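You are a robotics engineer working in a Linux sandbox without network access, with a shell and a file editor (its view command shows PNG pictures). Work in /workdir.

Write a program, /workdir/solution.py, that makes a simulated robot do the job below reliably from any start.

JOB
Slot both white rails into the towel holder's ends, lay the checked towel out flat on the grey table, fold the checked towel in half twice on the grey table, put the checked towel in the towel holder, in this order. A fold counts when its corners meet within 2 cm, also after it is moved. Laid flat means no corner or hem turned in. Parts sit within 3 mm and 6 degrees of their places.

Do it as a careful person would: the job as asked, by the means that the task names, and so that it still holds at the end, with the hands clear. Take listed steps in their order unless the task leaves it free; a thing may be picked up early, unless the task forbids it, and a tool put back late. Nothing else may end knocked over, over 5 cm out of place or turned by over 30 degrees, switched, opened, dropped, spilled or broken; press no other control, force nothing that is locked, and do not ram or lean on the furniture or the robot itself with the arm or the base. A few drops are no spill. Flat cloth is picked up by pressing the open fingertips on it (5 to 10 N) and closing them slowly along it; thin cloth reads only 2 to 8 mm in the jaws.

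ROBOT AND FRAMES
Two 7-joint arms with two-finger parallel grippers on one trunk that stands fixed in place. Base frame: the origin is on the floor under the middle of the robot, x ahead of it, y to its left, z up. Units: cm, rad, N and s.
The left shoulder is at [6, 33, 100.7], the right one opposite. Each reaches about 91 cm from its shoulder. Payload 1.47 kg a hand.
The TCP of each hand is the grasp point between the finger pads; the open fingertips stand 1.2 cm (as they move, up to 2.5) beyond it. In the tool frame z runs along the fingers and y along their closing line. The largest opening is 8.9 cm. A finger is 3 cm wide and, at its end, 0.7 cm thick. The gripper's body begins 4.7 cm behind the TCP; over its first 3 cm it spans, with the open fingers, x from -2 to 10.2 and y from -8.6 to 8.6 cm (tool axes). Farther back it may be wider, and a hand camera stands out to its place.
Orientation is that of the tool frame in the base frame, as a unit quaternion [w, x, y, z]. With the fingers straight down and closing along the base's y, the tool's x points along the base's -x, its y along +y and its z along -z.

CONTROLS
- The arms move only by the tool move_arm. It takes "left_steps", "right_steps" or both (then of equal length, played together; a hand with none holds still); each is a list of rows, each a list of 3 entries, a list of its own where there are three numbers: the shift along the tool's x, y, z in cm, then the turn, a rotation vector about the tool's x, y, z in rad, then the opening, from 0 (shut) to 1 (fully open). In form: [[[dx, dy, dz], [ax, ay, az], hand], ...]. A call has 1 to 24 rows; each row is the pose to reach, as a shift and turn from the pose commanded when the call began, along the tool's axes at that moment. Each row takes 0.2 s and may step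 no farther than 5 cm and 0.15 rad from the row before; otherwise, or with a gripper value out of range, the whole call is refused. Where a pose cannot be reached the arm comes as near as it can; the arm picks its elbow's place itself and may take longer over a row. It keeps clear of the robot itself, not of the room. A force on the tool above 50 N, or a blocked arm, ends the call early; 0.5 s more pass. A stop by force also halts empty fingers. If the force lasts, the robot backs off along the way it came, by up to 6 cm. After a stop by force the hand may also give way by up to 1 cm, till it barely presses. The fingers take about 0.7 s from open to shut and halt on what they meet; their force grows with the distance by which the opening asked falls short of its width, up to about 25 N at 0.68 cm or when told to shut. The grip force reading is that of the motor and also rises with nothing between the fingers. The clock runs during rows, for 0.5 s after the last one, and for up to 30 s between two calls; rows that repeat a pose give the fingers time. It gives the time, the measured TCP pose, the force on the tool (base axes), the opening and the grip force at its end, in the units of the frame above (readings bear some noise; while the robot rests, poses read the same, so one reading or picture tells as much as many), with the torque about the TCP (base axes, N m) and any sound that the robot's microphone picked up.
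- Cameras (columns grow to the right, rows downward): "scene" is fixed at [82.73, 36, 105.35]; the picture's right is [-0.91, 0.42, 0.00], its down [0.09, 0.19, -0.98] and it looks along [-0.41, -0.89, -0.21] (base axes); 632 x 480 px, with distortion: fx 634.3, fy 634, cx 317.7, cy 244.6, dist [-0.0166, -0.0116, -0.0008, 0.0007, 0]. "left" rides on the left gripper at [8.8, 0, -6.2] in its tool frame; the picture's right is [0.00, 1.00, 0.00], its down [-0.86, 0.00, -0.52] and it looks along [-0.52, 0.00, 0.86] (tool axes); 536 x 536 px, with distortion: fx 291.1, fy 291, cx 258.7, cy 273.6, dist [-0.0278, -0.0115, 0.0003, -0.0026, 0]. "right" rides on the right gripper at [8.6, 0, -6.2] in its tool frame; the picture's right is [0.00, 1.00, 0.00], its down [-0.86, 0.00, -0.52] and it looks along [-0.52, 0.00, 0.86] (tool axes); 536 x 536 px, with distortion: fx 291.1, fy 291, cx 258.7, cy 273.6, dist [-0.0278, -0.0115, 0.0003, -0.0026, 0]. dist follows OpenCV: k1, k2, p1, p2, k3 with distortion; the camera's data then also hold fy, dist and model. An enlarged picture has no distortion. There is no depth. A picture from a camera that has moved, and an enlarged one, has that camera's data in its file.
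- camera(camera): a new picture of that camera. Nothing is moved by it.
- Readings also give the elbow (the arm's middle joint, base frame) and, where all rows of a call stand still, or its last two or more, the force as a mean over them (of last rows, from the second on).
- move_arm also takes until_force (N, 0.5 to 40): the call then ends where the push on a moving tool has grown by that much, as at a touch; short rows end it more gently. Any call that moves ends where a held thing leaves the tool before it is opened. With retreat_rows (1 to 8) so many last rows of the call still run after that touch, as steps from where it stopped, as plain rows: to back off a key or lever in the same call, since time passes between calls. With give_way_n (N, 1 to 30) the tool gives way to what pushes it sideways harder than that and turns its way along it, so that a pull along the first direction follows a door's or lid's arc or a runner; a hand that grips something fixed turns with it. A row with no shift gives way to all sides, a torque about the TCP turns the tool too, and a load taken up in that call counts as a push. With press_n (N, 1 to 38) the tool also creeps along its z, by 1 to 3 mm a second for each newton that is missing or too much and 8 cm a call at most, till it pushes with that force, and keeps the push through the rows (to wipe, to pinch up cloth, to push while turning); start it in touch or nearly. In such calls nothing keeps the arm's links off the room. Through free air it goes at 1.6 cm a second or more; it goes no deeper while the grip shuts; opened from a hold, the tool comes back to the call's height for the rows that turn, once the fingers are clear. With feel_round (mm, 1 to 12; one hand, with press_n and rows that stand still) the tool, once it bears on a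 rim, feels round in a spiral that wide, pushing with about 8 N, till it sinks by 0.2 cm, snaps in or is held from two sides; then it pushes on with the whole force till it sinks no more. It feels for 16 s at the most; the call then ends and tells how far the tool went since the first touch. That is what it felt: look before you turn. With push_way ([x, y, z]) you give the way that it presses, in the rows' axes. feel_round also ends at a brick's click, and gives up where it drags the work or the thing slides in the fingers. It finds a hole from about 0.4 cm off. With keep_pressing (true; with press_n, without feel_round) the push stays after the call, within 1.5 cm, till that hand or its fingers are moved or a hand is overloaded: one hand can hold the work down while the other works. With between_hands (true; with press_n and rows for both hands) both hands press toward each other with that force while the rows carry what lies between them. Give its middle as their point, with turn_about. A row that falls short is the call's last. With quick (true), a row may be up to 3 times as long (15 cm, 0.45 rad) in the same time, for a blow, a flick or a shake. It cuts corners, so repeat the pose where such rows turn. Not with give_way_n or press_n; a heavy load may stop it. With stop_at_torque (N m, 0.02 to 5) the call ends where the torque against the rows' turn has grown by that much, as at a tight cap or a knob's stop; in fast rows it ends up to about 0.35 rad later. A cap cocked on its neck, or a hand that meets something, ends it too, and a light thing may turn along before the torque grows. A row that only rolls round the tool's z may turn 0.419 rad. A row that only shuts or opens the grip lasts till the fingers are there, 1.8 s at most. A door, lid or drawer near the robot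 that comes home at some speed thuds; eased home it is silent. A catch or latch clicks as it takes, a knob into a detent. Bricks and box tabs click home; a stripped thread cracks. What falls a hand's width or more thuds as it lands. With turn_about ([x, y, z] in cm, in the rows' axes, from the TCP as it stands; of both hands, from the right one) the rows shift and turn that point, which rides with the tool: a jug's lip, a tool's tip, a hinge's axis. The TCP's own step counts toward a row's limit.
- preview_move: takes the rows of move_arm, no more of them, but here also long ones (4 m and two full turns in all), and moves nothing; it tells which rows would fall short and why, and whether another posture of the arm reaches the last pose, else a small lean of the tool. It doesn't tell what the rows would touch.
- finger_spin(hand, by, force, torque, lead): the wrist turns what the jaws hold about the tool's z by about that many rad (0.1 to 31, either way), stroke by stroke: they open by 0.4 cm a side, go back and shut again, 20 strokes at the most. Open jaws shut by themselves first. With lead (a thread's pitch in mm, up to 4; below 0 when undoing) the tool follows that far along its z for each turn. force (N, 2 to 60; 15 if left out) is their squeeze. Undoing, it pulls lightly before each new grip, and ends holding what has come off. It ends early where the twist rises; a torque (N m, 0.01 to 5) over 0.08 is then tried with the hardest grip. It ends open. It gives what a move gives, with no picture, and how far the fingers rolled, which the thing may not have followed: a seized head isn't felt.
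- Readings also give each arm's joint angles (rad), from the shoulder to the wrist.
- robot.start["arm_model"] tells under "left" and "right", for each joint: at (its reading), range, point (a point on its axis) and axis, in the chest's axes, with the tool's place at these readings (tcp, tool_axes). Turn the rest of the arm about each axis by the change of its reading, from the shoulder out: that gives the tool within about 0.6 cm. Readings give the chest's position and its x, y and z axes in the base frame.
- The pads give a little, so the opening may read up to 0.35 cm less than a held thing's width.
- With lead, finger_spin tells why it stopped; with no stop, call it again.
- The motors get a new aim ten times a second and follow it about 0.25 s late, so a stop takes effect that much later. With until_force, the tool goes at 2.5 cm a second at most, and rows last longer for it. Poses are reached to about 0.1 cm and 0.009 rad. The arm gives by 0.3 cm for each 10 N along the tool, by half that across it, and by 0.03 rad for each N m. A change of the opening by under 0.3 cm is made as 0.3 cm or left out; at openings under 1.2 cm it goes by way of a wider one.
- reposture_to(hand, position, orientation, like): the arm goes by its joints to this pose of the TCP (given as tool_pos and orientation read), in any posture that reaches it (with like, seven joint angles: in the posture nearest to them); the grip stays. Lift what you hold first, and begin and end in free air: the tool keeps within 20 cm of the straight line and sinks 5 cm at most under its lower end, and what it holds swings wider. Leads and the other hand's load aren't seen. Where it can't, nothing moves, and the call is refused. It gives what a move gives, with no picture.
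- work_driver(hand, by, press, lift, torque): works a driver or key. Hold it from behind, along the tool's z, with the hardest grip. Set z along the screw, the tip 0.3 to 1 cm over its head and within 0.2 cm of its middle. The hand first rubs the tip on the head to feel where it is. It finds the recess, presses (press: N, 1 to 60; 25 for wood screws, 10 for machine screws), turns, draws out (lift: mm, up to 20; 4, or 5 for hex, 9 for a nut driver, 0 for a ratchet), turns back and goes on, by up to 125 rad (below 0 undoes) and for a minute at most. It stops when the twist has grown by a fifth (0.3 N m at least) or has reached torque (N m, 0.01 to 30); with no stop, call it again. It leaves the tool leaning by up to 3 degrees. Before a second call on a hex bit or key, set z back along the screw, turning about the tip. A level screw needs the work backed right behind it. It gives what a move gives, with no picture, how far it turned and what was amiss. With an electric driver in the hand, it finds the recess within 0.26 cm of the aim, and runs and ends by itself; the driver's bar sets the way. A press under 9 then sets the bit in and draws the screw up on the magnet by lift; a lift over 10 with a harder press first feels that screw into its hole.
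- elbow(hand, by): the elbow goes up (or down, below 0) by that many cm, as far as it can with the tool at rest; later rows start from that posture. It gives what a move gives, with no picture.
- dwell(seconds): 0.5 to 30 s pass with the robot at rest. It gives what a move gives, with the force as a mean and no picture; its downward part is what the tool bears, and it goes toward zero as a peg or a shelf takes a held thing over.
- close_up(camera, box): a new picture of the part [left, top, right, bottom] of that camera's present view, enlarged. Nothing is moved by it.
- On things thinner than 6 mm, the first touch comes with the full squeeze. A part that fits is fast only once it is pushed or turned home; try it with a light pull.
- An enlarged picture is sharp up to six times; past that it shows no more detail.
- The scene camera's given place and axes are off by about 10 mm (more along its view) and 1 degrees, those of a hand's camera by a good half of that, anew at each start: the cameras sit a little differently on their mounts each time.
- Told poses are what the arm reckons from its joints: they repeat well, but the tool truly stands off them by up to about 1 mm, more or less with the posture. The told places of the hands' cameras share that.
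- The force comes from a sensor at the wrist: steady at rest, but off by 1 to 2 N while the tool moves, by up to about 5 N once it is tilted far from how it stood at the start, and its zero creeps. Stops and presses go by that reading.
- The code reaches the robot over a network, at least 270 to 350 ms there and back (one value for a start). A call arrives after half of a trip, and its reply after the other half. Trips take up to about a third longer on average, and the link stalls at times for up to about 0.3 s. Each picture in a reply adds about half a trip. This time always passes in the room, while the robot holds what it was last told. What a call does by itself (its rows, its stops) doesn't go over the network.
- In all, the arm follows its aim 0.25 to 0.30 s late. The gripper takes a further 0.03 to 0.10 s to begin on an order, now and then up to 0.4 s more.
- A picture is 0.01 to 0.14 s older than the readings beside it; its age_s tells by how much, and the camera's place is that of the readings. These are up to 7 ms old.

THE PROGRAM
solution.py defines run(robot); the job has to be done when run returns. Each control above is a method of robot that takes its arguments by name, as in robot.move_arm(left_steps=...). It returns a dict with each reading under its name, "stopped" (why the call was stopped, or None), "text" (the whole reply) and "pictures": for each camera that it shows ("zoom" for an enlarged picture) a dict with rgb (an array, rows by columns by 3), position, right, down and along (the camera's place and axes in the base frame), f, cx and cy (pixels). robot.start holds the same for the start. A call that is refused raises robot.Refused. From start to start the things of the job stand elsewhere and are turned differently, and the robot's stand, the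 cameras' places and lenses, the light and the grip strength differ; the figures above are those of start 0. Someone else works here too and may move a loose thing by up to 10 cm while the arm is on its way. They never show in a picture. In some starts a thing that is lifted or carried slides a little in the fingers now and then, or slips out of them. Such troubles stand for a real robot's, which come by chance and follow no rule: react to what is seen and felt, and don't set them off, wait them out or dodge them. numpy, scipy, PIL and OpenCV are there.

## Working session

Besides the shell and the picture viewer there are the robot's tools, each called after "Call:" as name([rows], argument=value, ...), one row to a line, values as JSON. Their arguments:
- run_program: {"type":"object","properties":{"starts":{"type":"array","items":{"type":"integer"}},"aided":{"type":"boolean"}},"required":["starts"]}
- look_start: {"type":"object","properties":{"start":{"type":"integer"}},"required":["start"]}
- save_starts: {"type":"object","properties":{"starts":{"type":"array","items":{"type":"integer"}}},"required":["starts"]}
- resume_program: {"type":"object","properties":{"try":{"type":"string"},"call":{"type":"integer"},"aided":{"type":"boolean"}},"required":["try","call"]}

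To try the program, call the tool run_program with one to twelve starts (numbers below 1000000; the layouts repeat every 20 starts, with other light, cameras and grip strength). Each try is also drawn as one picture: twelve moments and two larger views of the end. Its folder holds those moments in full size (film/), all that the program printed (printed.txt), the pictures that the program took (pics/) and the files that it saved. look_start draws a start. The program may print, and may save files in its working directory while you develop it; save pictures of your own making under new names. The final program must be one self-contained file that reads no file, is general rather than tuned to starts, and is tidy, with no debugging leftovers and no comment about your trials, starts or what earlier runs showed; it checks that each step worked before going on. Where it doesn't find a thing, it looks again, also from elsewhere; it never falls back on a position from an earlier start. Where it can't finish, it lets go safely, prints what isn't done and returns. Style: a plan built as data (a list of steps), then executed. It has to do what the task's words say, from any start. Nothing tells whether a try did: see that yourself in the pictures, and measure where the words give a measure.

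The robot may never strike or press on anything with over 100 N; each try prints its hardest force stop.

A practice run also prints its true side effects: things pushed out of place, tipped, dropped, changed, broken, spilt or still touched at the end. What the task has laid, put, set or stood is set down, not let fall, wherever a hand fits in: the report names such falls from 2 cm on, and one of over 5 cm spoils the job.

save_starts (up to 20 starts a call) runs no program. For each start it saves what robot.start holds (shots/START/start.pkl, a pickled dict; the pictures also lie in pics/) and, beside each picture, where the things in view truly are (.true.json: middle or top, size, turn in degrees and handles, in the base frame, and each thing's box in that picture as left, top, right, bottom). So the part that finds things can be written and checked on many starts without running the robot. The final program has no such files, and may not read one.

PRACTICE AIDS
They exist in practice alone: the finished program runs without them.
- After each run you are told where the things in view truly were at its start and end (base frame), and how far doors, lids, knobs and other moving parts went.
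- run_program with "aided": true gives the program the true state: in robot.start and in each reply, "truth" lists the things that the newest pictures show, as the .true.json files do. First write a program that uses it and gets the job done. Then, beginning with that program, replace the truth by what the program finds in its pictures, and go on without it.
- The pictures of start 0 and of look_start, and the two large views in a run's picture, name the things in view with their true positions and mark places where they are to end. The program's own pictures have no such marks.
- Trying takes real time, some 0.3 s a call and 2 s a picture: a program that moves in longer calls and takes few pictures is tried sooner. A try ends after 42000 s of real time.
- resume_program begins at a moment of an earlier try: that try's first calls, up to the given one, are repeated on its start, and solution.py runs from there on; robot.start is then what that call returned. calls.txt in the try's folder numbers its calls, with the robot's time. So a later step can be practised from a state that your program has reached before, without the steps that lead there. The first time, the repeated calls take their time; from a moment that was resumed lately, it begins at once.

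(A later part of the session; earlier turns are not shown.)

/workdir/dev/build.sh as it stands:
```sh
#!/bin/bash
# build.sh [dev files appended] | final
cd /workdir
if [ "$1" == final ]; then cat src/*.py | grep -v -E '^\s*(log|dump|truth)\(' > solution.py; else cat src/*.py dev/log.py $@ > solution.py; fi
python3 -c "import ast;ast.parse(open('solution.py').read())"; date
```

```bash
cd /workdir && cat src/70_folds* src/90_plan* dev/log.py dev/u2.py dev/short.py dev/kit.py dev/show.sh
```

```text
# ---------------------------------------------------------------- folding and stowing the towel

CREASE_GAP, CREASE_INSET = 4.8, 1.8


@dataclass
class Fold:
    """How a fold is made: the hands pinch the crease at both ends, lift it and lay it down toward the robot.

    turn is the hands' yaw against the way ahead; hand_reach is the room that they need round the folded towel.
    """
    turn: float
    landing_angles: tuple
    hand_reach: tuple


FIRST_FOLD = Fold(PI / 2, (40, 45, 50), (22, 21, 18, 20))
SECOND_FOLD = Fold(3 * PI / 2, (-45, -35, -25), (18, 9, 13, 21))
SCOOP = {"depth": 5.5, "outside": 1.5, "tilt": 0.06, "side": 1, "lean": 0.45, "end_height": 1.8}
SEED = {"lift": 4.0, "pin": False, "gap": 4.8}


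class Folder(TowelHands):
    """Folds the flat towel twice and carries it to the holder."""

    def __init__(self, arms, spreader, work):
        super().__init__(arms)
        self.spreader, self.work = spreader, work
        self.landing = self.crease = self.half = self.flap = None

    def find_crease(self, fold):
        """Finds the stripe that halves the towel's long sides; gives where the hands are to pinch it."""
        cloth = self.spreader.cloth
        corners = cloth.quadrangle()[0]
        ends = (corners[[0, 2]] + corners[[1, 3]]) / 2
        ways = unit(ends[1] - ends[0]) * np.array([[1], [-1]])
        log("ends", ends.ravel())
        ends = np.array([cloth.onto_stripe(end + 0.8 * way, way) - 0.8 * way for end, way in zip(ends, ways)])
        log("    ", ends.ravel())
        self.crease = Spot(ends.mean(0), nearest_turn(angle_of(ends[1] - ends[0]) - PI / 2, 0))
        self.half = np.linalg.norm(ends[1] - ends[0]) / 2 - CREASE_INSET
        self.flap = np.linalg.norm(corners[[0, 2]] - corners[[1, 3]], axis=1).mean() / 2
        self.arms.go(self.pair(self.crease, self.half + 4, HOVER_Z + 12, fold.turn, CREASE_GAP))
        return {hand: (self.crease.at(0, SIDE[hand] * self.half), self.crease.angle + fold.turn) for hand in HANDS}

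    def pinch_single(self):
        self.pinch(self.find_crease(FIRST_FOLD), CREASE_GAP)
        truth('scene')

    def pinch_double(self):
        """Raises a ridge in both layers from the edge where they are joined, and then pinches it at the hems."""
        places, gap = self.find_crease(SECOND_FOLD), SEED["gap"]
        self.pinch({"right": places["right"]}, CREASE_GAP)
        if SEED["pin"]:
            self.touch({"left": places["left"]}, gap)
            self.work_jaws([gap, gap, gap - 0.01], {"left": (0, 0)}, press_n=PRESS)
        span = 2 * self.half - 3
        self.move(*[{"right": fingertips_at("right", at_height(self.crease.at(0, span - math.sqrt(span**2 - lift**2) - self.half),
                                                               TABLE_Z + 0.3 + lift), places["right"][1], 0.0)}
                    for lift in np.linspace(0, SEED["lift"], 4)[1:]], step=2)
        if not SEED["pin"]:
            self.touch({"left": places["left"]}, gap)
        self.gather(["left"], gap)
        truth('scene')

    def fold(self, fold):
        crease, half, flap = self.crease, self.half, self.flap
        self.landing = self.spreader.table.find_spot(
            np.radians(fold.landing_angles), (flap / 2 + 1, flap / 2 + 4, half + 2, half + 2), fold.hand_reach,
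            ((flap / 2 + 5, half), (flap / 2 + 5, -half)))
        drop = flap - 1.2

        def at(spot, height, lean=0.0):
            return self.pair(spot, half, TABLE_Z + height, fold.turn, 0.0, lean)

        self.move(at(crease, drop + 4), step=2.5)
        truth('scene')
        end = self.landing.moved(-drop / 2)
        start = end.moved(drop + 8)
        way = [Spot(crease.centre + share * (start.centre - crease.centre), crease.angle + share * (start.angle - crease.angle))
               for share in np.linspace(0, 1, 5)[1:]]
        self.move(*[at(spot, drop + 4) for spot in way], step=2, rest=3)
        truth('scene')
        self.move(at(end.moved(drop + 7), drop + 1.2), at(end.moved(drop - 4), drop - 3.5, 0.2),
                  at(end.moved(3), 3, 0.6), at(end, 1, 0.6), step=2)
        self.withdraw(HANDS)
        self.spreader.where = self.landing.centre

    def withdraw(self, hands, gap=1.6):
        """Opens the jaws a little and draws the fingers back off the cloth."""
        arms = self.arms
        arms.holding.clear()
        arms.go({hand: arms.shifted(hand, 0, gap) for hand in hands})
        arms.go({hand: arms.shifted(hand, -6 * arms.axes(hand)[:, 2]) for hand in hands}, step=1)
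        self.raise_hands(hands)

    def check(self, length, width, z):
        cloth = self.spreader.observe(36, z)
        corners, stray = cloth.quadrangle()
        sides = np.linalg.norm(corners - np.roll(corners, -1, 0), axis=1)
        box = cloth.chart.box_round(cloth.mask)
        log("folded", sides, stray, box[2:], corners.ravel())
        truth()
        if stray > 3 or box[2] > length + 3 or box[3] > width + 3:
            raise Trouble("the towel's corners do not meet")

    def open_edge(self):
        """The middle of the folded towel's short edge where the hems lie, facing inward, and the towel's length."""
        corners = self.spreader.cloth.quadrangle()[0]
        ends = sorted((corners[[1, 3]] + corners[[2, 0]]) / 2, key=lambda end: -SCOOP["side"] * self.landing.locate(end)[1])
        return Spot(ends[0], angle_of(ends[1] - ends[0])), np.linalg.norm(ends[1] - ends[0])

    def scoop(self):
        """Gathers all layers at an edge into the right hand: one finger pins them, the other comes in from outside."""
        arms, gap, edge = self.arms, SCOOP["depth"] + SCOOP["outside"], self.open_edge()[0]
        inward = heading(edge.angle)
        yaw, point = closing_yaw("right", edge.centre, inward), edge.at(SCOOP["depth"] - gap / 2)
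        for z, step in ((HOVER_Z, 4.5), (TABLE_Z + 0.7, 1.2)):
            arms.go({"right": fingertips_at("right", at_height(point, z), yaw, gap, SCOOP["tilt"] * inward)}, step=step, rest=1)
        pos, axes = arms.pos("right"), arms.axes("right")
        arms.play([{"right": (pos, axes, gap)}] * 4, press_n=PRESS)
        pos, axes = arms.pos("right"), arms.axes("right")
        arms.play([{"right": (pos + at_height(inward * (gap - max(now, 0.8)) / 2, tip_length(now) - tip_length(gap)), axes, now)}
                   for now in [*np.linspace(gap, 1.4, 11)[1:], 0.0]], press_n=PRESS)
        log("scoop", arms.fingertips("right"), arms.width("right"))
        truth('scene')
        if arms.width("right") < 0.44:
            self.release(["right"], gap, {"right": -gap / 2 * inward})
            raise Missed("the jaws did not catch all layers of the folded towel")
        arms.holding.add("right")

    def stow(self):
        arms, holder = self.arms, self.work.holder
        edge, length = self.open_edge()
        turn, drop = closing_yaw("right", edge.centre, heading(edge.angle)) - edge.angle, length - SCOOP["depth"]

        def at(spot, z, lean=0.0):
            return {"right": fingertips_at("right", at_height(spot.centre, z), spot.angle + turn, 0.0, lean * heading(spot.angle))}

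        self.move(at(edge.moved(SCOOP["depth"] + 4), TABLE_Z + 9), at(edge.moved(length - 2), RIM_Z + drop + 4), step=2)
        truth('scene')
        angle = nearest_turn(holder.angle + turn, easy_yaw("right", holder.centre)) - turn
        end = Spot(holder.centre[:2], angle).moved(SCOOP["depth"] - length / 2)
        self.move(at(end.moved(drop + 8), RIM_Z + drop + 4), step=2.5, rest=3)
        truth('scene')
        dump("carry", (self.spreader.eye.snap(), holder))
        self.move(at(end.moved(drop + 7), RIM_Z + drop - 1), at(end.moved(drop - 4), FLOOR_Z + drop - 2, SCOOP["lean"] / 3),
                  at(end.moved(3), FLOOR_Z + SCOOP["end_height"] + 2, SCOOP["lean"]), at(end, FLOOR_Z + SCOOP["end_height"], SCOOP["lean"]), step=2)
        truth('scene')
        log("stow force", arms.force("right"))
        self.withdraw(["right"], 2.5)
        self.spreader.where = holder.centre[:2]


# ---------------------------------------------------------------- the plan

@dataclass
class Step:
    """act raises Trouble unless it has worked. The hands are then freed, and it or an earlier step is done again."""
    name: str
    act: Callable
    free_hands: Callable
    back_to: str = None
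    tries: int = 4


def park(arms):
    """Opens both hands, lifts them and takes them away from the work."""
    arms.holding.clear()
    for hand in HANDS:
        arms.go({hand: arms.shifted(hand, 0, FULL_GAP)},
                {hand: arms.shifted(hand, np.array([0, 0, max(0.0, PARKED[hand].pos[2] - arms.pos(hand)[2])]))})
    arms.go(PARKED)


def make_plan(arms):
    eye = Eye(arms)
    work, spreader = HolderWork(arms, eye), Spreader(arms, eye)
    folder = Folder(arms, spreader, work)
    clear, put_down = partial(park, arms), spreader.put_down
    log(keep(arms, eye, work, spreader, folder))
    rails, hang, flat = "find the rails", "hang the towel by a corner", "lay the towel flat"
    check_half, check_quarter = "see that the first fold meets", "see that the second fold meets"
    half, quarter = (TOWEL_WIDTH, TOWEL_LENGTH / 2), (TOWEL_LENGTH / 2, TOWEL_WIDTH / 2)
    return [
        Step("take the hands aside", partial(arms.go, PARKED), clear),
        Step("calibrate the camera", work.calibrate, clear),
        Step(rails, work.inspect, clear),
        Step("slot the first rail", partial(work.fill, 1), clear, rails, 6),
        Step("slot the second rail", partial(work.fill, 2), clear, rails, 6),
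        Step("find room on the table", lambda: spreader.survey(work.holder), clear),
        Step(hang, spreader.hang_by_corner, put_down, hang, 8),
        Step("stretch its diagonal", spreader.stretch_diagonal, put_down, hang, 6),
        Step("lay it down by a hem", spreader.lay_roughly, put_down, hang, 6),
        Step(flat, spreader.lay_flat, put_down, hang, 6),
        Step("pinch its middle", folder.pinch_single, clear, flat),
        Step("fold it in half", partial(folder.fold, FIRST_FOLD), put_down, hang),
        Step(check_half, partial(folder.check, *half, TABLE_Z + 0.4), clear, hang),
        Step("pinch its new middle", folder.pinch_double, put_down, hang),
        Step("fold it in half again", partial(folder.fold, SECOND_FOLD), put_down, hang),
        Step("look at the holder again", work.confirm, clear, rails),
        Step(check_quarter, partial(folder.check, *quarter, TABLE_Z + 0.8), clear, hang),
        Step("take up the folded towel", folder.scoop, clear, check_quarter),
        Step("lay it in the holder", folder.stow, put_down, hang),
        Step("see that it lies folded in the holder", partial(folder.check, *quarter, FLOOR_Z + 0.8), clear, hang),
        Step("take the hands clear", clear, clear),
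    ]


def execute(plan):
    """Works through the plan; gives the steps that are left undone."""
    names, failures, index = [step.name for step in plan], collections.Counter(), 0
    while index < len(plan):
        step = plan[index]
        try:
            log(begin(step))
            step.act()
            index += 1
        except Trouble as trouble:
            print(f"Could not {step.name}: {trouble}.")
            log("TROUBLE", repr(trouble))
            with contextlib.suppress(Trouble):
                step.free_hands()
            failures[step.name] += 1
            if failures[step.name] == step.tries:
                break
            index = names.index(step.back_to or step.name)
    return plan[index:]


def run(robot):
    arms = Arms(robot)
    undone = execute(make_plan(arms))
    if undone:
        with contextlib.suppress(Trouble):
            park(arms)
        print("Not done: " + "; ".join(step.name for step in undone) + ".")
    else:
        print("The rails are slotted, and the folded towel is in the holder.")


import pickle
LOG = open('log.txt', 'w')
np.set_printoptions(precision=2, suppress=True, linewidth=250, legacy='1.25')
def _r(a): return round(a, 2) if isinstance(a, float) else [_r(b) for b in a] if isinstance(a, (list, tuple)) else a
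def log(*a):
    if a and a[0] is not None: print(*map(_r, a), file=LOG, flush=True)
_N = [0]
_KINDS = (View, Body, Spot, Table, Chart, Corner)
def _plain(o):
    if isinstance(o, (list, tuple)): return [_plain(b) for b in o]
    if isinstance(o, _KINDS): return dict({k: _plain(v) for k, v in o.__dict__.items()}, _class=type(o).__name__)
    return o
def _unplain(o):
    if isinstance(o, list): return [_unplain(b) for b in o]
    if isinstance(o, dict) and '_class' in o:
        x = object.__new__(globals()[o['_class']]); x.__dict__.update({k: _unplain(v) for k, v in o.items() if k != '_class'}); return x
    return o
def dump(name, o):
    _N[0] += 1; pickle.dump(_plain(o), open(f'dump_{_N[0]:02d}_{name}.pkl', 'wb'))
_ARMS = []
_STATE = ['mount', 'holder', 'held', 'filled', 'table', 'lane', 'where', 'tail', 'strung_out', 'trail', 'landing', 'crease', 'half', 'flap']
def keep(*things): _ARMS[:] = things
def begin(step):
    t = _ARMS[0].readings['t']
    log('STEP', step.name, t)
    pickle.dump([{k: _plain(v) for k, v in x.__dict__.items() if k in _STATE} for x in _ARMS[1:]], open(f'state_{t:06.1f}.pkl', 'wb'))
def restore(state):
    for x, d in zip(_ARMS[1:], state): x.__dict__.update({k: _unplain(v) for k, v in d.items()})
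def truth(cam='right'):
    r = _ARMS[0].call('camera', camera=cam) if cam == 'scene' else _ARMS[0].readings
    t = [t for t in r.get('truth', []) if t['name'] == 'checked towel']
    if t:
        C = np.array(t[0]['own_corners'])
        log('   TRUTH', (C - [*C.mean(0)[:2], 74]).round(1).tolist(), C.mean(0)[:2], t[0]['lies_open'], t[0]['top_z'], 'pairs', np.array([np.linalg.norm(C[i] - C[j]) for i, j in ((0, 3), (1, 2), (0, 1), (3, 2), (0, 2), (1, 3))]).round(1))
        return C
_make_plan = make_plan
def make_plan(arms):
    plan = [replace(s, tries=min(s.tries, 2)) for s in _make_plan(arms) if 'rail' not in s.name and 'holder again' not in s.name]
    plan = [replace(s, tries=1) if 'fold' in s.name else s for s in plan]
    return plan[:[s.name for s in plan].index('take up the folded towel')]
_make_plan = make_plan
def make_plan(arms):
    return [replace(s, tries=min(s.tries, 2 if 'rail' not in s.name else 4)) for s in _make_plan(arms)]
import os, sys, glob, json, pickle, importlib.util, types, time
sys.path.insert(0, '/workdir/dev')
import numpy as np, cv2
from tools import load
from mont import mont
from lay import things
S = types.ModuleType('S'); sys.modules['S'] = S
exec(compile(''.join(open(f).read() for f in sorted(glob.glob('/workdir/src/*.py'))), 'src', 'exec'), S.__dict__)
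def sdir(s): return f'/workdir/runs/023_start{s}' if s < 9 else f'/workdir/runs/024_start{s}'
def views(d, mount=None, cam='right'):
    mount = np.zeros(6) if mount is None else mount
    return [S.View(load(f), mount) for f in sorted(glob.glob(d + f'/pics/*_{cam}.png')) if '/000_' not in f]
np.set_printoptions(precision=2, suppress=True, linewidth=170)
def _r(a): return round(float(a), 2) if isinstance(a, float) else [_r(b) for b in a] if isinstance(a, (list, tuple)) else a
S.log = lambda *a: print(*map(_r, a)); S.dump = lambda *a: None
def undump(f):
    def un(o):
        if isinstance(o, list): return [un(b) for b in o]
        if isinstance(o, dict) and '_class' in o:
            x = object.__new__(getattr(S, o.pop('_class'))); x.__dict__.update(o); return x
        return o
    return un(pickle.load(open(f, 'rb')))
#!/bin/bash
# show.sh rundir [exclude-regex]
grep -v -E "spotted|guess|${2:-zzzz}" /workdir/runs/$1/log.txt | sed 's/array//g; s/[][()]//g; s/,//g' | tr -s ' ' | cut -c1-200
```

```bash
cd /workdir && cat src/30_holder* src/40_rails*
```

```text
# ---------------------------------------------------------------- seeing the holder and the rails

HOLDER_SIZE = np.array([34.0, 23.0, 5.0])
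BOARD = 0.8
FLOOR_Z, RIM_Z = TABLE_Z + BOARD, TABLE_Z + HOLDER_SIZE[2]
SLOT_OFFSET, SLOT_WIDTH, RIB = 15.6, 1.8, 0.4
RAIL_SIZE, RAIL_ROUNDING = np.array([21.2, 1.4, 4.2]), 0.13
MOUNT_SPREAD = np.array([0.01, 0.01, 0.01, 0.5, 0.5, 0.8])
BOX_EDGES = [(a, a | bit) for a in range(8) for bit in (1, 2, 4) if not a & bit]
BOX_CORNERS = np.array([[(k >> axis & 1) - 0.5 for axis in range(3)] for k in range(8)])


FIXED = (0.0,) * 6
ON_TABLE = (1.0, 1.0, 0.0, 0.0, 0.0, 0.1)
CLOSE_BY = (0.5, 0.5, 0.2, 0.003, 0.003, 0.02)
IN_JAWS = (1.0, 0.2, 0.5, 0.0, 0.05, 0.0)
FALLEN = (1.0, 1.0, 1.0, 0.03, 0.1, 0.1)


@dataclass
class Body:
    """A rigid thing made of boxes, each a middle and a size in the thing's own axes.

    The thing reaches by rounding beyond its boxes. play tells how freely it may be shifted along and
    turned about its axes to fit a picture.
    """
    boxes: list
    white: bool
    centre: np.ndarray
    axes: np.ndarray
    rounding: float = 0.0
    play: tuple = ON_TABLE

    @property
    def angle(self):
        return angle_of(self.axes[:, 0])

    def moved(self, change):
        return replace(self, centre=self.to_world(change[:3]),
                       axes=self.axes @ Rotation.from_rotvec(change[3:]).as_matrix())

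    def to_world(self, local):
        return self.centre + np.asarray(local) @ self.axes.T

    def to_local(self, points):
        return (np.asarray(points) - self.centre) @ self.axes

    def depth(self, origin, rays):
        """How far along each ray the thing is met, or infinity."""
        start, rays = self.to_local(origin), rays @ self.axes + 1e-12
        nearest = np.full(len(rays), np.inf)
        for middle, size in self.boxes:
            one, other = (middle - size / 2 - start) / rays, (middle + size / 2 - start) / rays
            enter, leave = np.minimum(one, other).max(1), np.maximum(one, other).min(1)
            nearest = np.where((enter < leave) & (enter > 0), np.minimum(nearest, enter), nearest)
        return nearest

    def edge_points(self, spacing):
        """Points along the edges and the edges' directions there, in the thing's own axes."""
        points, ways = [], []
        for middle, size in self.boxes:
            corners = middle + BOX_CORNERS * size
            for a, b in BOX_EDGES:
                span = corners[b] - corners[a]
                count = max(5, int(np.linalg.norm(span) / spacing))
                points.append(corners[a] + span * np.linspace(0, 1, count + 2)[1:-1, None])
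                ways.append(np.tile(unit(span), (count, 1)))
        return np.concatenate(points), np.concatenate(ways)


def level_axes(angle):
    return Rotation.from_euler("z", angle).as_matrix()


def holder_at(centre, angle):
    length, width, height = HOLDER_SIZE
    boxes = [([0, 0, BOARD / 2], [length, width, BOARD])]
    for side in (1, -1):
        boxes.append(([0, side * (width - BOARD) / 2, height / 2], [length, BOARD, height]))
        for end in (1, -1):
            boxes.append(([end * (SLOT_OFFSET + (SLOT_WIDTH + RIB) / 2), side * (width - 3 * BOARD) / 2, height / 2],
                          [RIB, BOARD, height]))
    return Body(list(np.array(boxes, float)), False, at_height(centre, TABLE_Z), level_axes(angle))


def rail_at(centre, angle, ground=FLOOR_Z):
    return Body([(np.zeros(3), RAIL_SIZE - 2 * RAIL_ROUNDING)], True, at_height(centre, ground + RAIL_SIZE[2] / 2),
                level_axes(angle), RAIL_ROUNDING)


def rail_in_slot(holder, end):
    return rail_at(holder.to_world([end * SLOT_OFFSET, 0, 0]), holder.angle + PI / 2)


def is_wood(tones):
    red, yellow = tones[..., 0], tones[..., 1]
    return (red > 0.12) & (yellow > 0.05) & (yellow < 1.6 * red)


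def spot_holder(view, near):
    """A rough pose of the holder, or None."""
    chart = Chart(near, 50, 0.4)
    tones, seen = chart.draw(view, TABLE_Z + 2.5)
    patches = chart.patches(chart.tidy(chart.tidy(is_wood(tones) & seen, 0.4, 0.8), 2.0, 3.0), 150)
    return holder_at(*chart.box_round(patches[0])[:2]) if patches else None


def locate_holder(view, rough):
    """The holder fitted to a picture, and the share of its outline found.

    A slotted rail hides the end of the floor, so the lengthwise place is first taken from the walls' tops.
    """
    holder = fit_bodies([view], [rough], view.mount, reaches=(16, 8))[0][0]
    along = np.arange(-22, 22.01, 0.1)
    tops = [[(x, side * (HOLDER_SIZE[1] - BOARD) / 2, HOLDER_SIZE[2]) for x in along] for side in (1, -1)]
    tones, seen = view.tones(holder.to_world(tops))
    wooden = np.where(seen, np.clip(tones[..., 0] / 0.1 - 1, -1, 1), 0).sum(0)
    shift = max(np.arange(-3.5, 3.51, 0.1), key=lambda x: wooden[abs(along - x) < HOLDER_SIZE[0] / 2].sum())
    bodies, _, shares = fit_bodies([view], [holder.moved([shift, 0, 0, 0, 0, 0])], view.mount, reaches=(4, 2, 2))
    return bodies[0], shares[0]


def is_seated(view, holder, end):
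    """Whether a rail is down in this slot: its inner face shows pale, and its outline is in place."""
    home = rail_in_slot(holder, end)
    face = np.array([[(along, end * RAIL_SIZE[1] / 2, up) for along in range(-9, 10)] for up in (-1.2, 0, 1.2)])
    floor = [[(x, y, BOARD) for x in range(-14, 15, 2)] for y in range(-9, 10, 2)]
    face_hue, floor_hue = (paleness(view.colours(view.project(points)))
                           for points in (home.to_world(face), holder.to_world(floor)))
    covered = np.mean(face_hue > np.percentile(floor_hue, 30) + 0.07)
    bodies, _, shares = fit_bodies([view], [home, replace(holder, play=FIXED)], view.mount, reaches=(4, 2))
    log("  end", end, covered, np.median(face_hue), np.percentile(floor_hue, 30), shares[0], home.to_local(bodies[0].centre), math.degrees(bodies[0].angle - home.angle))
    return (covered > 0.3 and shares[0] > 0.55 and np.linalg.norm(bodies[0].centre - home.centre) < 0.4 and
            abs(nearest_turn(bodies[0].angle - home.angle, 0)) < 0.025)


def spot_rails(view, holder, filled=()):
    """Rough poses of the loose rails in and about the holder: bright bars, sought in every direction."""
    chart = Chart(holder.centre, 34, 0.25)
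    tones, seen = chart.draw(view, FLOOR_Z + RAIL_SIZE[2] - 0.5)
    blue = tones[..., 2] - tones[..., 1]
    wood = is_wood(tones) & seen
    if not wood.any():
        return []
    inside = chart.fill(rectangle(holder.centre, holder.angle, HOLDER_SIZE[0] + 6, HOLDER_SIZE[1]))
    levels = [min(np.median(blue[wood]), -0.2), 0.0, max(np.percentile(blue[inside & seen], 98), 0.2)]
    white = np.where(seen, np.interp(blue, levels, [0, 0.55, 1]), 0.55).astype(np.float32)
    for end in filled:
        inside &= ~chart.fill(rectangle(rail_in_slot(holder, end).centre, holder.angle, 5, HOLDER_SIZE[1]))
    stencil = Chart((0, 0), 13, chart.cell)
    shapes = list(itertools.product(holder.angle + np.radians(np.arange(0, 180, 3)), RAIL_SIZE[1:]))
    scores = []
    for angle, width in shapes:
        bar = stencil.fill(rectangle((0, 0), angle, RAIL_SIZE[0], width))
        tips = stencil.fill(rectangle((0, 0), angle, RAIL_SIZE[0] + 2, width)) & ~bar
        flanks = [stencil.fill(rectangle(side * (width / 2 + 1.4) * left_of(heading(angle)), angle, RAIL_SIZE[0], 1.4))
                  for side in (1, -1)]
        bar, tips, *flanks = (cv2.filter2D(white, -1, np.float32(part / part.sum())) for part in [bar, tips] + flanks)
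        scores.append((bar - 0.85 * np.maximum(*flanks) - 0.15 * np.minimum(*flanks) - 0.1 * tips) * inside)
    scores, rails = np.array(scores), []
    while len(rails) + len(filled) < 2 and scores.max() > 0.2:
        k, row, column = np.unravel_index(scores.argmax(), scores.shape)
        log("  spotted", float(scores.max()), shapes[k][1])
        rails.append(rail_at(chart.points[row, column], shapes[k][0]))
        scores[:, chart.fill(rectangle(rails[-1].centre, shapes[k][0], 2 * RAIL_SIZE[0], 5.0))] = 0
    return rails


def resting_poses(view, rough):
    """How a rail spotted in this picture may rest: on edge or on its side, each end on the floor or propped up."""
    lens = view.pose()[0]
    rays = rough.to_world(RAIL_SIZE * [[0.5, 0, 0.4], [-0.5, 0, 0.4]]) - lens
    for roll, height in ((0.0, RAIL_SIZE[2]), (-PI / 2, RAIL_SIZE[1])):
        for props in ((0, 0), (0, 4.2), (4.2, 0), (0, 2), (2, 0), (4.2, 4.2)):
            tops = lens + rays * ((FLOOR_Z + height + np.array(props) - lens[2]) / rays[:, 2])[:, None]
            along = unit(tops[0] - tops[1])
            axes = level_axes(angle_of(along)) @ Rotation.from_euler("xy", [roll, -math.asin(along[2])]).as_matrix()
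            yield replace(rough, centre=tops.mean(0) - [0, 0, height / 2], axes=axes, play=FALLEN)


def locate_rail(views, rough, others):
    """The pose of a loose rail that fits the pictures best, and the share of its outline found."""
    best, best_share = None, 0.0
    for guess in resting_poses(views[0], rough):
        bodies, _, shares = fit_bodies(views, [guess] + others, views[0].mount, reaches=(14, 7, 3, 2))
        log("  guess", shares[0], others[-1].to_local(bodies[0].centre), bodies[0].axes[2])
        if shares[0] > best_share:
            best, best_share = bodies[0], shares[0]
        if best_share > 0.85:
            break
    return best, best_share


def paleness(colours, black=30):
    """High for white and grey, low for wood and for what is darker than black."""
    return colours[..., 2] / (colours[..., 0] + black)


def find_steps(colours, by_hue, black):
    """Where each row of colours steps from dark or wooden to pale, and whether it does."""
    if by_hue:
        profiles = 200 * paleness(ndimage.gaussian_filter1d(colours, 3.0, axis=1), black)
    else:
        change = colours[:, -6:].mean(1) - colours[:, :6].mean(1)
        profiles = np.einsum("ijk,ik->ij", colours, change) / (np.linalg.norm(change, axis=1, keepdims=True) + 1)
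        profiles *= (paleness(colours[:, -6:].mean(1), black) > paleness(colours[:, :6].mean(1), black) + 0.06)[:, None]
    slopes = ndimage.gaussian_filter1d(profiles, 3.0, order=1)
    peaks = slopes[:, 8:-8].argmax(1) + 8
    before, top, after = (slopes[np.arange(len(peaks)), peaks + k] for k in (-1, 0, 1))
    return (peaks + 0.5 * (before - after) / np.minimum(before - 2 * top + after, -1e-6),
            (top > 0.8) & (top >= before) & (top >= after))


def match_edges(view, mount, bodies, reach):
    """Finds, within reach pixels of where the bodies' outlines should be, where they are in the picture.

    Gives for each body its outline points (own axes), the pixels found, the outline's normals there,
    and the number of points that were sought.
    """
    place, _ = view.pose(mount)
    offsets = np.arange(-reach - 2, reach + 2.01, 0.25)
    matches = []
    for body in bodies:
        local, ways = body.edge_points(0.6)
        points, ways = body.to_world(local), ways @ body.axes.T
        rays = points - place
        aside = np.cross(rays, ways)
        aside *= (np.linalg.norm(rays, axis=1) / view.focal[0] / (np.linalg.norm(aside, axis=1) + 1e-9))[:, None]

        def pale_at(shift):
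            depths = np.array([other.depth(place, rays + shift * aside) for other in bodies])
            whites = np.array([other.white for other in bodies])[depths.argmin(0)]
            return np.where(np.isinf(depths.min(0)), 1.0, whites)

        rise = pale_at(0.05) - pale_at(-0.05)
        hidden = np.min([other.depth(place, rays) for other in bodies], axis=0) < 0.999
        pixels = view.project(points, mount)
        usable = (rise != 0) & (rise == pale_at(2.5) - pale_at(-2.5)) & ~hidden & view.clear(pixels)
        if not usable.any():
            matches.append((local[:0], pixels[:0], pixels[:0], 0))
            continue
        tangents = view.project(points + 0.1 * ways, mount) - pixels
        normals = tangents[:, ::-1] * [-1, 1] / (np.linalg.norm(tangents, axis=1, keepdims=True) + 1e-9)
        normals *= np.sign(np.sum(normals * (view.project(points + aside, mount) - pixels), 1) * rise)[:, None]
        local, pixels, normals = local[usable], pixels[usable], normals[usable]
        rim = view.project(points + body.rounding * aside / np.linalg.norm(aside, axis=1, keepdims=True), mount)
        bulge = abs(np.sum((rim[usable] - pixels) * normals, 1))
        lines = pixels[:, None] + (offsets - bulge[:, None])[..., None] * normals[:, None]
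        shifts, good = find_steps(view.colours(lines), reach > 2, 30 if body.white else 3)
        matches.append((local[good], (pixels + (offsets[0] + 0.25 * shifts[:, None]) * normals)[good], normals[good], len(local)))
    return matches


def fit_bodies(views, bodies, mount, calibrate=False, reaches=(8, 4, 2, 2)):
    """Shifts and turns the bodies on the table till their outlines fit the pictures.

    With calibrate, the camera's mount is fitted too. Gives the bodies, the mount, and for each body the
    share of its outline that was found in its place.
    """
    scale = np.concatenate([body.play for body in bodies] + [MOUNT_SPREAD * calibrate])
    free = scale > 0
    for reach in reaches:
        matches = [match_edges(view, mount, bodies, reach) for view in views]

        def unpack(values):
            changes = np.zeros(len(scale))
            changes[free] = values * scale[free]
            return [body.moved(change) for body, change in zip(bodies, changes.reshape(-1, 6))], mount + changes[-6:]

        def misses(values):
            moved, trial = unpack(values)
            return [np.concatenate([np.sum((view.project(body.to_world(found[k][0]), trial) - found[k][1]) *
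                                           found[k][2], 1) for view, found in zip(views, matches)])
                    for k, body in enumerate(moved)]

        def cost(values):
            miss = np.concatenate(misses(values))
            return np.concatenate([miss / (1 + (8 * miss / reach)**2)**0.25, 0.2 * reach * values,
                                   math.sqrt(2 * reach) * unpack(values)[1] / MOUNT_SPREAD])

        values = optimize.least_squares(cost, np.zeros(free.sum()), max_nfev=20).x
        shares = [np.sum(abs(miss) < 1.4) / max(12, sum(found[k][3] for found in matches))
                  for k, miss in enumerate(misses(values))]
        bodies, mount = unpack(values)
    return bodies, mount, shares


# ---------------------------------------------------------------- slotting the rails

ENTRY_TILT = 0.047
ENTRY_SWINGS = (0.0, 0.009, -0.009)
CARRY_CLEARANCE = 2.0
SIGHTING = {"height": 0.8, "short": 0.4, "inward": 3.8}
END_PLAY = (HOLDER_SIZE[1] - 2 * BOARD - RAIL_SIZE[0]) / 2
SEARCH_SPOTS = [(50, -48), (50, -15), (45, -70), (70, -40), (50, 10)]
HANDOVER_SPOT, HANDOVER_ROLL = np.array([44.0, -4.0, 94.0]), -0.62


def rail_held(point, turn=(0, 0, 0)):
    """A rail in the axes of a hand that grips this point of it, turned so from straight onto its top edge."""
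    tool = Rotation.from_euler("zyx", turn).as_matrix() @ np.diag([1.0, -1.0, -1.0])
    return replace(rail_at((0, 0), 0), centre=-np.asarray(point, float) @ tool, axes=tool.T, play=IN_JAWS)


BY_FACES = rail_held([3, 0, 1.1])
BY_EDGES = rail_held([3, -1.65, 0], (0, 0, PI / 2))
BY_FAR_END = rail_held([-8, 0, 1.3], (PI, -0.5, 0))


def hand_for(held, rail, back=0.0, gap=None):
    """The hand's pose that has the rail as held, or so far back from that."""
    axes = rail.axes @ held.axes.T
    return replace(Aim.of(rail.centre - axes @ (held.centre + [0, 0, back]), axes), gap=gap)


class HolderWork:
    """Keeps track of the holder and slots its rails, with the right hand."""

    def __init__(self, arms, eye):
        self.arms, self.eye = arms, eye
        self.holder = self.overview = self.held = None
        self.loose, self.filled = [], []

    def search(self):
        for spot in SEARCH_SPOTS:
            self.holder = spot_holder(self.eye.look(spot, 55), spot)
            if self.holder:
                return
        raise Trouble("the towel holder is not in sight")

    def view_from_above(self):
        """A picture with the holder in its middle; the holder's rough pose is taken from it."""
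        for _ in range(4):
            if self.holder is None:
                self.search()
            before = self.holder
            view = self.eye.look(before.centre, 38, closing_yaw("right", before.centre, heading(before.angle)))
            self.holder = spot_holder(view, before.centre)
            if self.holder:
                self.holder = holder_at(self.holder.centre, nearest_turn(self.holder.angle, before.angle))
                if np.linalg.norm(self.holder.centre - before.centre) < 5:
                    return view
        raise Trouble("the towel holder could not be brought into view")

    def calibrate(self):
        """Finds how the camera really sits on its mount, from pictures of the holder taken all round."""
        views = [self.view_from_above()]
        bodies = [self.holder] + spot_rails(views[0], self.holder)
        centre = self.holder.centre[:2]
        for turn, distance, aside in ((-PI / 2, 30, 0), (-0.3, 42, 11), (0.3, 42, -11), (PI / 2, 24, 0)):
            yaw = easy_yaw("right", centre) + turn
            views.append(self.eye.look(centre + aside * left_of(heading(yaw)), distance, yaw))
        bodies, mount, shares = fit_bodies(views, bodies, np.zeros(6), True, (20, 12, 6, 3, 2, 2))
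        log("calibrated", mount, shares, bodies[0].centre, math.degrees(bodies[0].angle))
        if shares[0] < 0.55 or max(abs(mount) / MOUNT_SPREAD) > 4:
            raise Trouble("the pictures of the towel holder do not agree")
        self.eye.mount, self.holder = mount, bodies[0]

    def inspect(self):
        """Looks where the holder is, whether the rails pushed home are still there, and where loose ones are."""
        self.overview = self.view_from_above()
        self.holder, share = locate_holder(self.overview, self.holder)
        if share < 0.4:
            raise Trouble("the towel holder's outline could not be made out")
        self.filled = [end for end in self.filled if is_seated(self.overview, self.holder, end)]
        self.loose = spot_rails(self.overview, self.holder, self.filled)
        log("inspect", share, self.holder.centre, self.filled, [self.holder.to_local(b.centre) for b in self.loose])

    def choose_way(self):
        """Which slot the first loose rail goes to, the wall that the camera is to be over, and the yaw to grip with.

        The turn on the way is to pass by the other rail, and the wrist is to stay well within its range.
        """
        rail, ways = self.loose[0], []
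        for end, half_turns, side in itertools.product({1, -1} - set(self.filled), (0, 1), (1, -1)):
            spot = self.holder.to_world([end * (SLOT_OFFSET - SIGHTING["inward"]), 0, 0])
            yaw = nearest_turn(rail.angle + half_turns * PI, easy_yaw("right", rail.centre), 2 * PI)
            turn = nearest_turn(self.holder.angle + side * PI / 2 - yaw, 0, 2 * PI)
            swept = at_height([spot[:2] + along * heading(yaw + share * turn)
                               for along in range(-10, 11) for share in np.linspace(0, 1, 10)], TABLE_Z)
            crosses = any((abs(other.to_local(swept)[:, :2]) < RAIL_SIZE[:2] / 2 + 0.3).all(1).any()
                          for other in self.loose[1:])
            strain = max(abs(yaw - easy_yaw("right", rail.centre)), abs(yaw + turn - easy_yaw("right", spot)))
            ways.append((strain + 10 * (strain > 2.45) + 2 * crosses + 0.2 * abs(turn), end, side, yaw))
        return min(ways)[1:]

    def examine_rail(self, yaw):
        """The first loose rail's full pose, from pictures of both its sides; its x points against the yaw."""
        rough = rail_at(self.loose[0].centre, yaw + PI)
        views = [self.overview] + [self.eye.look(rough.centre[:2] + aside * left_of(heading(yaw)), 30, yaw)
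                                   for aside in (13, -13)]
        slotted = [replace(rail_in_slot(self.holder, end), play=FIXED) for end in self.filled]
        dump("examine", (views, rough, self.loose[1:] + slotted + [self.holder]))
        rail, share = locate_rail(views, rough, self.loose[1:] + slotted + [self.holder])
        if share < 0.5:
            raise Trouble("the rail could not be made out")
        return rail

    def grip(self, hand, held, rail, width):
        """Comes onto the rail from 4.5 cm away and shuts the jaws on it."""
        arms = self.arms
        arms.go({hand: hand_for(held, rail, 4.5, width + 2.6)})
        if not arms.go({hand: hand_for(held, rail)}, until_force=6):
            raise Trouble("the fingers met something on their way to the rail")
        arms.go({hand: arms.shifted(hand, 0, gap=0)})
        if abs(arms.width(hand) - width) > 0.35:
            raise Trouble("the rail is not in the jaws")
        arms.holding = {hand}

    def pick_rail(self, yaw):
        """Takes up the first loose rail by its faces, with one end under the camera."""
        rail = self.examine_rail(yaw)
        upright = rail.axes[2, 2] > 0.7
        self.held = BY_FACES if upright else BY_EDGES
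        self.arms.go({"right": hand_for(self.held, rail, 10, FULL_GAP)}, rest=1)
        bodies = [replace(rail, play=ON_TABLE if upright else FALLEN)] + self.loose[1:] + [self.holder]
        bodies, _, shares = fit_bodies([self.eye.snap()], bodies, self.eye.mount)
        log("near", shares, rail.to_local(bodies[0].centre), self.holder.to_local(bodies[-1].centre))
        if shares[0] < 0.4 or np.linalg.norm(bodies[0].centre - rail.centre) > 1.2:
            raise Trouble("the rail is no longer where it was")
        self.grip("right", self.held, rail, RAIL_SIZE[1 if upright else 2])
        self.lift_clear()
        if not upright:
            self.turn_upright()

    def turn_upright(self):
        """Passes a rail that is held by its edges to the left hand, and takes it back by its faces."""
        arms = self.arms
        level = replace(BY_FACES, centre=HANDOVER_SPOT, axes=level_axes(-PI / 2))
        rolled = level.moved([0, 0, 0, HANDOVER_ROLL, 0, 0])
        arms.go({"right": replace(arms.here("right"), pos=at_height(arms.pos("right"), HANDOVER_SPOT[2]))},
                {"right": hand_for(BY_EDGES, rolled), "left": hand_for(BY_FAR_END, rolled, 14)}, step=3)
        self.grip("left", BY_FAR_END, rolled, RAIL_SIZE[1])
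        arms.go({"right": hand_for(BY_EDGES, rolled, gap=7)}, {"right": hand_for(BY_EDGES, rolled, 9)})
        arms.go({"right": hand_for(BY_FACES, level, 12), "left": hand_for(BY_FAR_END, level)})
        self.grip("right", BY_FACES, level, RAIL_SIZE[1])
        self.held = BY_FACES
        arms.go({"left": hand_for(BY_FAR_END, level, gap=4)}, {"left": hand_for(BY_FAR_END, level, 9)},
                {"left": PARKED["left"]})

    def rail_in_hand(self):
        axes = self.arms.axes("right")
        return replace(self.held, centre=self.arms.pos("right") + axes @ self.held.centre, axes=axes @ self.held.axes)

    def lift_clear(self):
        """Lifts the rail straight up till it is clear of the holder's rim."""
        lowest = self.rail_in_hand().to_world(BOX_CORNERS * RAIL_SIZE)[:, 2].min()
        rise = np.array([0, 0, max(0.0, RIM_Z + CARRY_CLEARANCE - lowest)])
        self.arms.go({"right": self.arms.shifted("right", rise)}, step=1.2)

    def over_slot(self, slot, height, short=0.0, tilt=0.0, inward=0.0, swing=0.0):
        """The move that has the rail's end under the camera so high above the rim and so far short of home.

        slot names the holder's end and the wall that the camera is over. tilt raises the rail's other end and
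        swing moves it aside.
        """
        end, side = slot
        axes = self.holder.axes @ level_axes(swing - side * PI / 2) @ Rotation.from_euler("y", tilt).as_matrix()
        corner = self.holder.to_world([end * (SLOT_OFFSET - inward), side * (short - RAIL_SIZE[0] / 2),
                                       HOLDER_SIZE[2] + height])
        rail = replace(self.held, centre=corner - axes @ (RAIL_SIZE * [0.5, 0, -0.5]), axes=axes)
        return {"right": hand_for(self.held, rail)}

    def carry(self, slot):
        """Brings the rail along the holder, and then turns it across, beside its slot."""
        spot = self.holder.to_world([slot[0] * (SLOT_OFFSET - SIGHTING["inward"]), 0, 0])
        lengthwise = self.holder.axes[:, 0] * self.holder.axes[:, 0].dot(spot - self.rail_in_hand().centre)
        self.arms.go({"right": self.arms.shifted("right", lengthwise)},
                     self.over_slot(slot, **dict(SIGHTING, height=CARRY_CLEARANCE)), step=2)

    def measure(self):
        """Sees in one picture how the rail sits in the jaws and where the holder is; gives how far the rail slid."""
        if self.arms.width("right") < RAIL_SIZE[1] / 2:
            raise Slipped("the rail has left the jaws")
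        expected, holder = self.rail_in_hand(), replace(self.holder, play=CLOSE_BY)
        (rail, holder), _, shares = fit_bodies([self.eye.snap()], [expected, holder], self.eye.mount,
                                               reaches=(40, 20, 10, 5, 2, 2))
        log("held", shares, expected.to_local(rail.centre), np.degrees(Rotation.from_matrix(expected.axes.T @ rail.axes).as_rotvec()), self.holder.to_local(holder.centre))
        if min(shares) < 0.4:
            raise Trouble("the rail and its slot could not be made out")
        axes, ends = self.arms.axes("right"), RAIL_SIZE * [[0.5, 0, 0], [-0.5, 0, 0]]
        self.holder = holder
        self.held = replace(rail, centre=(rail.centre - self.arms.pos("right")) @ axes, axes=axes.T @ rail.axes)
        if self.held.to_local([[1.5, 0, 2.5], [-1.5, 0, 2.5]])[:, 2].min() < -RAIL_SIZE[2] / 2 - 0.1:
            raise Trouble("the rail sits too deep in the jaws")
        return np.linalg.norm(rail.to_world(ends) - expected.to_world(ends), axis=1).max()

    def sight(self, slot):
        """Holds the rail just over the rim beside its slot till it is seen to sit still in the jaws."""
        for _ in range(4):
            self.arms.go(self.over_slot(slot, **SIGHTING), step=1.5, rest=2)
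            if self.measure() < 0.7:
                return
            self.lift_clear()
        raise Trouble("the rail keeps sliding in the jaws")

    def push_home(self, slot, swing):
        """Dips one end of the rail into its slot, sets it against the wall, levels it and lowers it.

        Tells whether it went all the way down.
        """
        arms = self.arms

        def pose(*arguments):
            return self.over_slot(slot, *arguments, swing=swing)

        arms.go(pose(0.45, 0.3, ENTRY_TILT), step=1, rest=1)
        arms.go(pose(0.45, 0.3, ENTRY_TILT), rest=1)
        levelled = pose(-1.1, -END_PLAY / 2)
        arms.go(pose(-0.65, 0.3, ENTRY_TILT), pose(-0.65, -END_PLAY / 2, ENTRY_TILT), levelled,
                step=0.15, until_force=5)
        log("in", swing, arms.pos("right") - levelled["right"].pos, arms.force("right"), arms.readings["right_torque"])
        if arms.pos("right")[2] < levelled["right"].pos[2] + 0.5:
            arms.go(pose(-1.5), pose(FLOOR_Z - RIM_Z - 0.8), step=0.3, until_force=7)
        log("home", arms.pos("right") - pose(FLOOR_Z - RIM_Z)["right"].pos, arms.force("right"))
        return arms.pos("right")[2] < pose(FLOOR_Z - RIM_Z)["right"].pos[2] + 0.45

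    def stand_back(self):
        """Stands the held rail lengthwise in the holder, away from the other loose one."""
        aside = sum(-math.copysign(4.0, self.holder.to_local(other.centre)[1]) for other in self.loose[1:])
        angle = nearest_turn(self.holder.angle, easy_yaw("right", self.holder.centre) + PI)
        spot = self.holder.to_world([0, aside, 0])
        self.lift_clear()
        self.arms.go({"right": hand_for(self.held, rail_at(spot, angle, RIM_Z + CARRY_CLEARANCE))}, step=2)
        self.arms.go({"right": hand_for(self.held, rail_at(spot, angle, FLOOR_Z - 1))}, step=0.4, until_force=6)

    def insert(self, slot):
        """Tries the rail in its slot, each time measured afresh and swung a little differently."""
        self.carry(slot)
        for swing in ENTRY_SWINGS:
            self.sight(slot)
            if self.push_home(slot, swing):
                return
            self.lift_clear()
        raise Trouble("the rail does not go into its slot")

    def slot_rail(self):
        """Slots a loose rail; if it will not go in, it is stood back in the holder."""
        arms = self.arms
        if not self.loose:
            raise Trouble("no loose rail is in sight")
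        end, side, yaw = self.choose_way()
        try:
            self.pick_rail(yaw)
            self.insert((end, side))
            self.filled.append(end)
        except Trouble as trouble:
            if arms.holding == {"right"} and not isinstance(trouble, Slipped):
                self.stand_back()
            raise
        finally:
            arms.holding.clear()
            arms.go({"right": arms.shifted("right", 0, gap=arms.width("right") + 2.6)},
                    {"right": arms.shifted("right", np.array([0, 0, 10]))})

    def fill(self, count):
        """Slots another rail, unless so many are in already."""
        if len(self.filled) < count:
            self.slot_rail()
            self.inspect()
        self.require(count)

    def require(self, count):
        if len(self.filled) < count:
            raise Trouble("a rail is not seen in its slot")

    def confirm(self):
        """Looks afresh where the holder is and that both rails are in."""
        self.inspect()
        self.require(2)
```

```bash
cd /workdir && bash dev/build.sh && python3 dev/undef.py; ls runs/039_start107 | head -80; bash dev/show.sh 039_start107 "  moved"
```

```text
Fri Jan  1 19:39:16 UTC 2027
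undefined set()
unused {'can_go', 'restore'}
unknown attrs set()
calls.txt
dump_01_cloth.pkl
dump_02_cloth.pkl
dump_03_cloth.pkl
dump_04_cloth.pkl
dump_05_cloth.pkl
dump_06_cloth.pkl
dump_07_cloth.pkl
dump_08_cloth.pkl
dump_09_cloth.pkl
dump_10_cloth.pkl
dump_11_cloth.pkl
film
film.png
log.txt
pics
printed.txt
solution.py
state_0000.0.pkl
state_0005.6.pkl
state_0031.7.pkl
state_0042.1.pkl
state_0082.4.pkl
state_0113.7.pkl
state_0165.5.pkl
state_0236.5.pkl
state_0255.7.pkl
state_0277.4.pkl
state_0286.0.pkl
state_0304.9.pkl
state_0323.3.pkl
STEP take the hands aside 0.0
STEP calibrate the camera 5.6
calibrated 0. 0. -0. -0.05 -0.1 -0.84 0.96 0.89 0.89 59.14 -48.07 74. -52.77
STEP find room on the table 31.7
spot 64. -8.07 -12.0 3.35 1.41
STEP hang the towel by a corner 42.1
cloth 62.54 -10.15 290.35 0.8 1.6 1.8 2.1
pinch 'left' 71.65 -4.44 74.42 0.24 7.7 0.07 -0.2 
 TRUTH -4.4 0.3 6.0 5.3 -1.1 14.1 -0.1 -1.5 53.6 -0.7 2.3 28.7 45.23 -17.8 0.08 131.4 pairs 23.1 39.9 12.7 25.2 47.8 16.1
 TRUTH -2.4 -1.0 5.1 4.3 -1.1 14.1 -1.0 -0.2 53.6 -1.0 2.3 28.4 45.98 -19.1 0.08 131.4 pairs 23.6 39.9 11.2 25.3 48.5 15.6
tail 51.93 -7.9 2.0 26.85
 TRUTH -10.6 -10.0 0.1 -0.8 -4.5 0.1 5.7 6.5 27.0 5.8 8.0 0.2 63.53 6.2 0.19 103.6 pairs 24.4 29.8 11.2 26.8 35.5 14.1
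STEP stretch its diagonal 82.4
pinch 'right' 52.48 -4.27 74.6 1.22 7.1 0.01 0. 
taut 45.44 -1.1 -3.1 -0.3 0.6 3.5 -0.1
STEP lay it down by a hem 113.7
 TRUTH -10.9 -11.8 0.1 5.2 -12.8 0.1 -3.2 22.4 10.0 9.0 2.0 0.2 50.43 -2.95 0.29 86.4 pairs 24.2 37.5 16.1 25.7 36.4 15.3
next corner 59.37 -0.81 0.32 55.63 -15.86 0.44 62.36 -1.36
pinch 'right' 56.67 1.41 74.22 0.31 6.1 0. 0.01
taut 25.33 -0.1 -0.5 0.2 -0.1 0.8 -0.1
 TRUTH -6.7 -15.2 8.5 4.8 14.8 7.8 2.0 13.1 48.7 -0.0 -12.8 48.4 55.33 -6.22 0.09 125.6 pairs 40.5 41. 32.1 26. 49.9 49.3
 TRUTH -5.2 -15.4 8.3 3.9 14.8 7.9 1.7 13.2 48.7 -0.3 -12.7 48.4 55.62 -6.32 0.07 125.7 pairs 40.5 40.9 31.5 26. 50. 49.1
 TRUTH -6.4 -13.7 7.5 4.9 16.3 9.8 1.9 11.7 48.9 -0.5 -14.2 49.8 74.88 -8.67 0.11 127.0 pairs 42.7 39.5 32.1 26. 49.3 50.6
STEP lay the towel flat 165.5
cloth 53.02 -6.77 869.75 0.4 0.9 1.3 2.2
 TRUTH 3.4 -18.4 1.1 11.1 13.6 0.1 -5.2 18.0 0.6 -9.4 -13.0 0.3 57.67 -7.25 0.56 77.6 pairs 13.9 16.9 32.9 31.3 37.4 33.6
flat? 33.04 26.52 32.27 26.5 1.48 0.56 43.25 12.27 36.97 -20.17 62.94 -25.54 69.04 6.15
far end True 32.53 68.96 6.31 0.42 62.07 -25.48 1.26
pinch 'left' 66.76 1.67 74.13 0.24 6.7 0.01 0.01 'right' 62.92 -20.36 74.19 0.27 6.5 0.01 0. 
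taut 24.1 -0.3 -2.8 -0.9 0.4 2.6 0. 
 TRUTH -0.4 -12.8 48.9 4.4 11.3 49.4 3.0 16.4 8.0 -6.9 -14.9 8.0 56.02 -6.2 0.14 126.5 pairs 41.5 41.7 24.6 32.8 50.4 50.3
 TRUTH -0.7 -12.1 48.8 4.0 11.5 49.4 2.4 16.4 7.8 -5.6 -15.7 8.0 56.42 -6.47 0.12 126.5 pairs 41.3 41.9 24.1 33.1 50. 50.5
 TRUTH -0.8 -12.4 48.7 3.7 11.4 48.5 3.7 16.2 8.3 -6.5 -15.2 8.2 32.62 -1.05 0.13 125.7 pairs 41. 40.5 24.3 32.9 49.7 49.4
cloth 65.67 -6.63 1566.86 0.2 0.3 0.8 1.0
 TRUTH 18.4 -21.7 0.1 26.7 9.3 0.1 -17.8 22.3 0.1 -27.3 -10.0 0.1 65.8 -6.52 0.99 75.2 pairs 47.2 46.4 32.1 33.7 57. 57.3
flat? 46.66 33.7 46.91 32.91 0.75 1.01 92.86 2.97 47.98 15.72 38.43 -16.61 83.77 -28.66
STEP pinch its middle 236.5
pinch 'left' 70.39 7.41 74.16 0.24 7.1 0.01 -0. 'right' 62.16 -20.91 74.21 0.24 6.6 0.01 -0. 
 TRUTH 16.4 -21.9 0.2 25.2 10.2 0.1 -16.3 22.0 0.1 -25.5 -10.4 0.1 66.05 -6.62 0.92 76.0 pairs 43.4 43.1 33.3 33.7 54.7 54.7
STEP fold it in half 255.7
spot 59. -6.07 50.0 4.5 2.24
 TRUTH -4.2 -15.9 4.2 5.5 15.4 4.3 4.0 16.2 4.2 -5.2 -15.6 4.2 65.62 -6.77 0.05 101.9 pairs 1. 1.7 32.8 33.1 33.1 32.8
 TRUTH 13.1 -10.5 6.2 -12.0 11.1 5.0 -13.1 10.7 4.9 11.9 -11.3 5.5 71.67 8.1 0.08 102.9 pairs 1.6 1.2 33.1 33.3 33.7 32.8
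STEP see that the first fold meets 277.4
cloth 58.89 -6.19 788.63 0.3 0.3 0.6 0.6
folded 33.02 23.61 33.48 23.4 0.4 33.72 23.88 79.08 -7.72 53.75 13.45 38.5 -4.57 64.32 -25.88
 TRUTH 12.9 -10.5 0.6 -12.8 10.7 0.2 -13.0 10.6 0.1 12.8 -10.8 0.1 66.28 2.7 0.51 75.2 pairs 0.6 0.2 33.3 33.5 33.4 33.4
STEP pinch its new middle 286.0
pinch 'left' 65.54 1.24 74.27 0.48 6.9 0.01 -0. 'right' 52.67 -13.58 74.22 0.61 6.3 0.01 0.01
 TRUTH 10.0 -8.6 0.4 -10.1 8.9 0.2 -10.3 8.9 0.1 10.3 -9.1 0.2 66.88 2.32 0.41 77.4 pairs 0.6 0.2 26.7 27.4 26.8 27.2
STEP fold it in half again 304.9
spot 54. -4.07 -25.0 7.0 2.69
 TRUTH 0.4 0.0 4.7 0.0 0.4 4.7 -0.2 0.0 4.3 -0.4 -0.6 2.6 65.65 2.45 0.06 95.2 pairs 2.3 0.6 0.6 1.8 0.7 2.4
 TRUTH 0.5 0.2 5.4 -0.3 0.5 5.1 -0.1 -0.1 4.8 -0.1 -0.7 3.1 72.5 -0.43 0.07 95.7 pairs 2.5 0.7 0.9 1.8 0.9 2.3
STEP see that the second fold meets 323.3
cloth 49.74 -4.37 419.99 0.3 0.5 0.6 1.5
folded 23.33 17.35 23.62 18.21 1.66 23.93 18.57 49.06 10.39 35.91 -8.89 49.86 -19.21 63.88 -0.2 
 TRUTH 0.7 0.6 0.9 -0.1 0.9 0.1 0.2 0.3 0.1 -0.8 -1.8 0.1 62.1 0.3 0.28 76.6 pairs 2.9 0.7 1.2 2.3 1. 2.8
```

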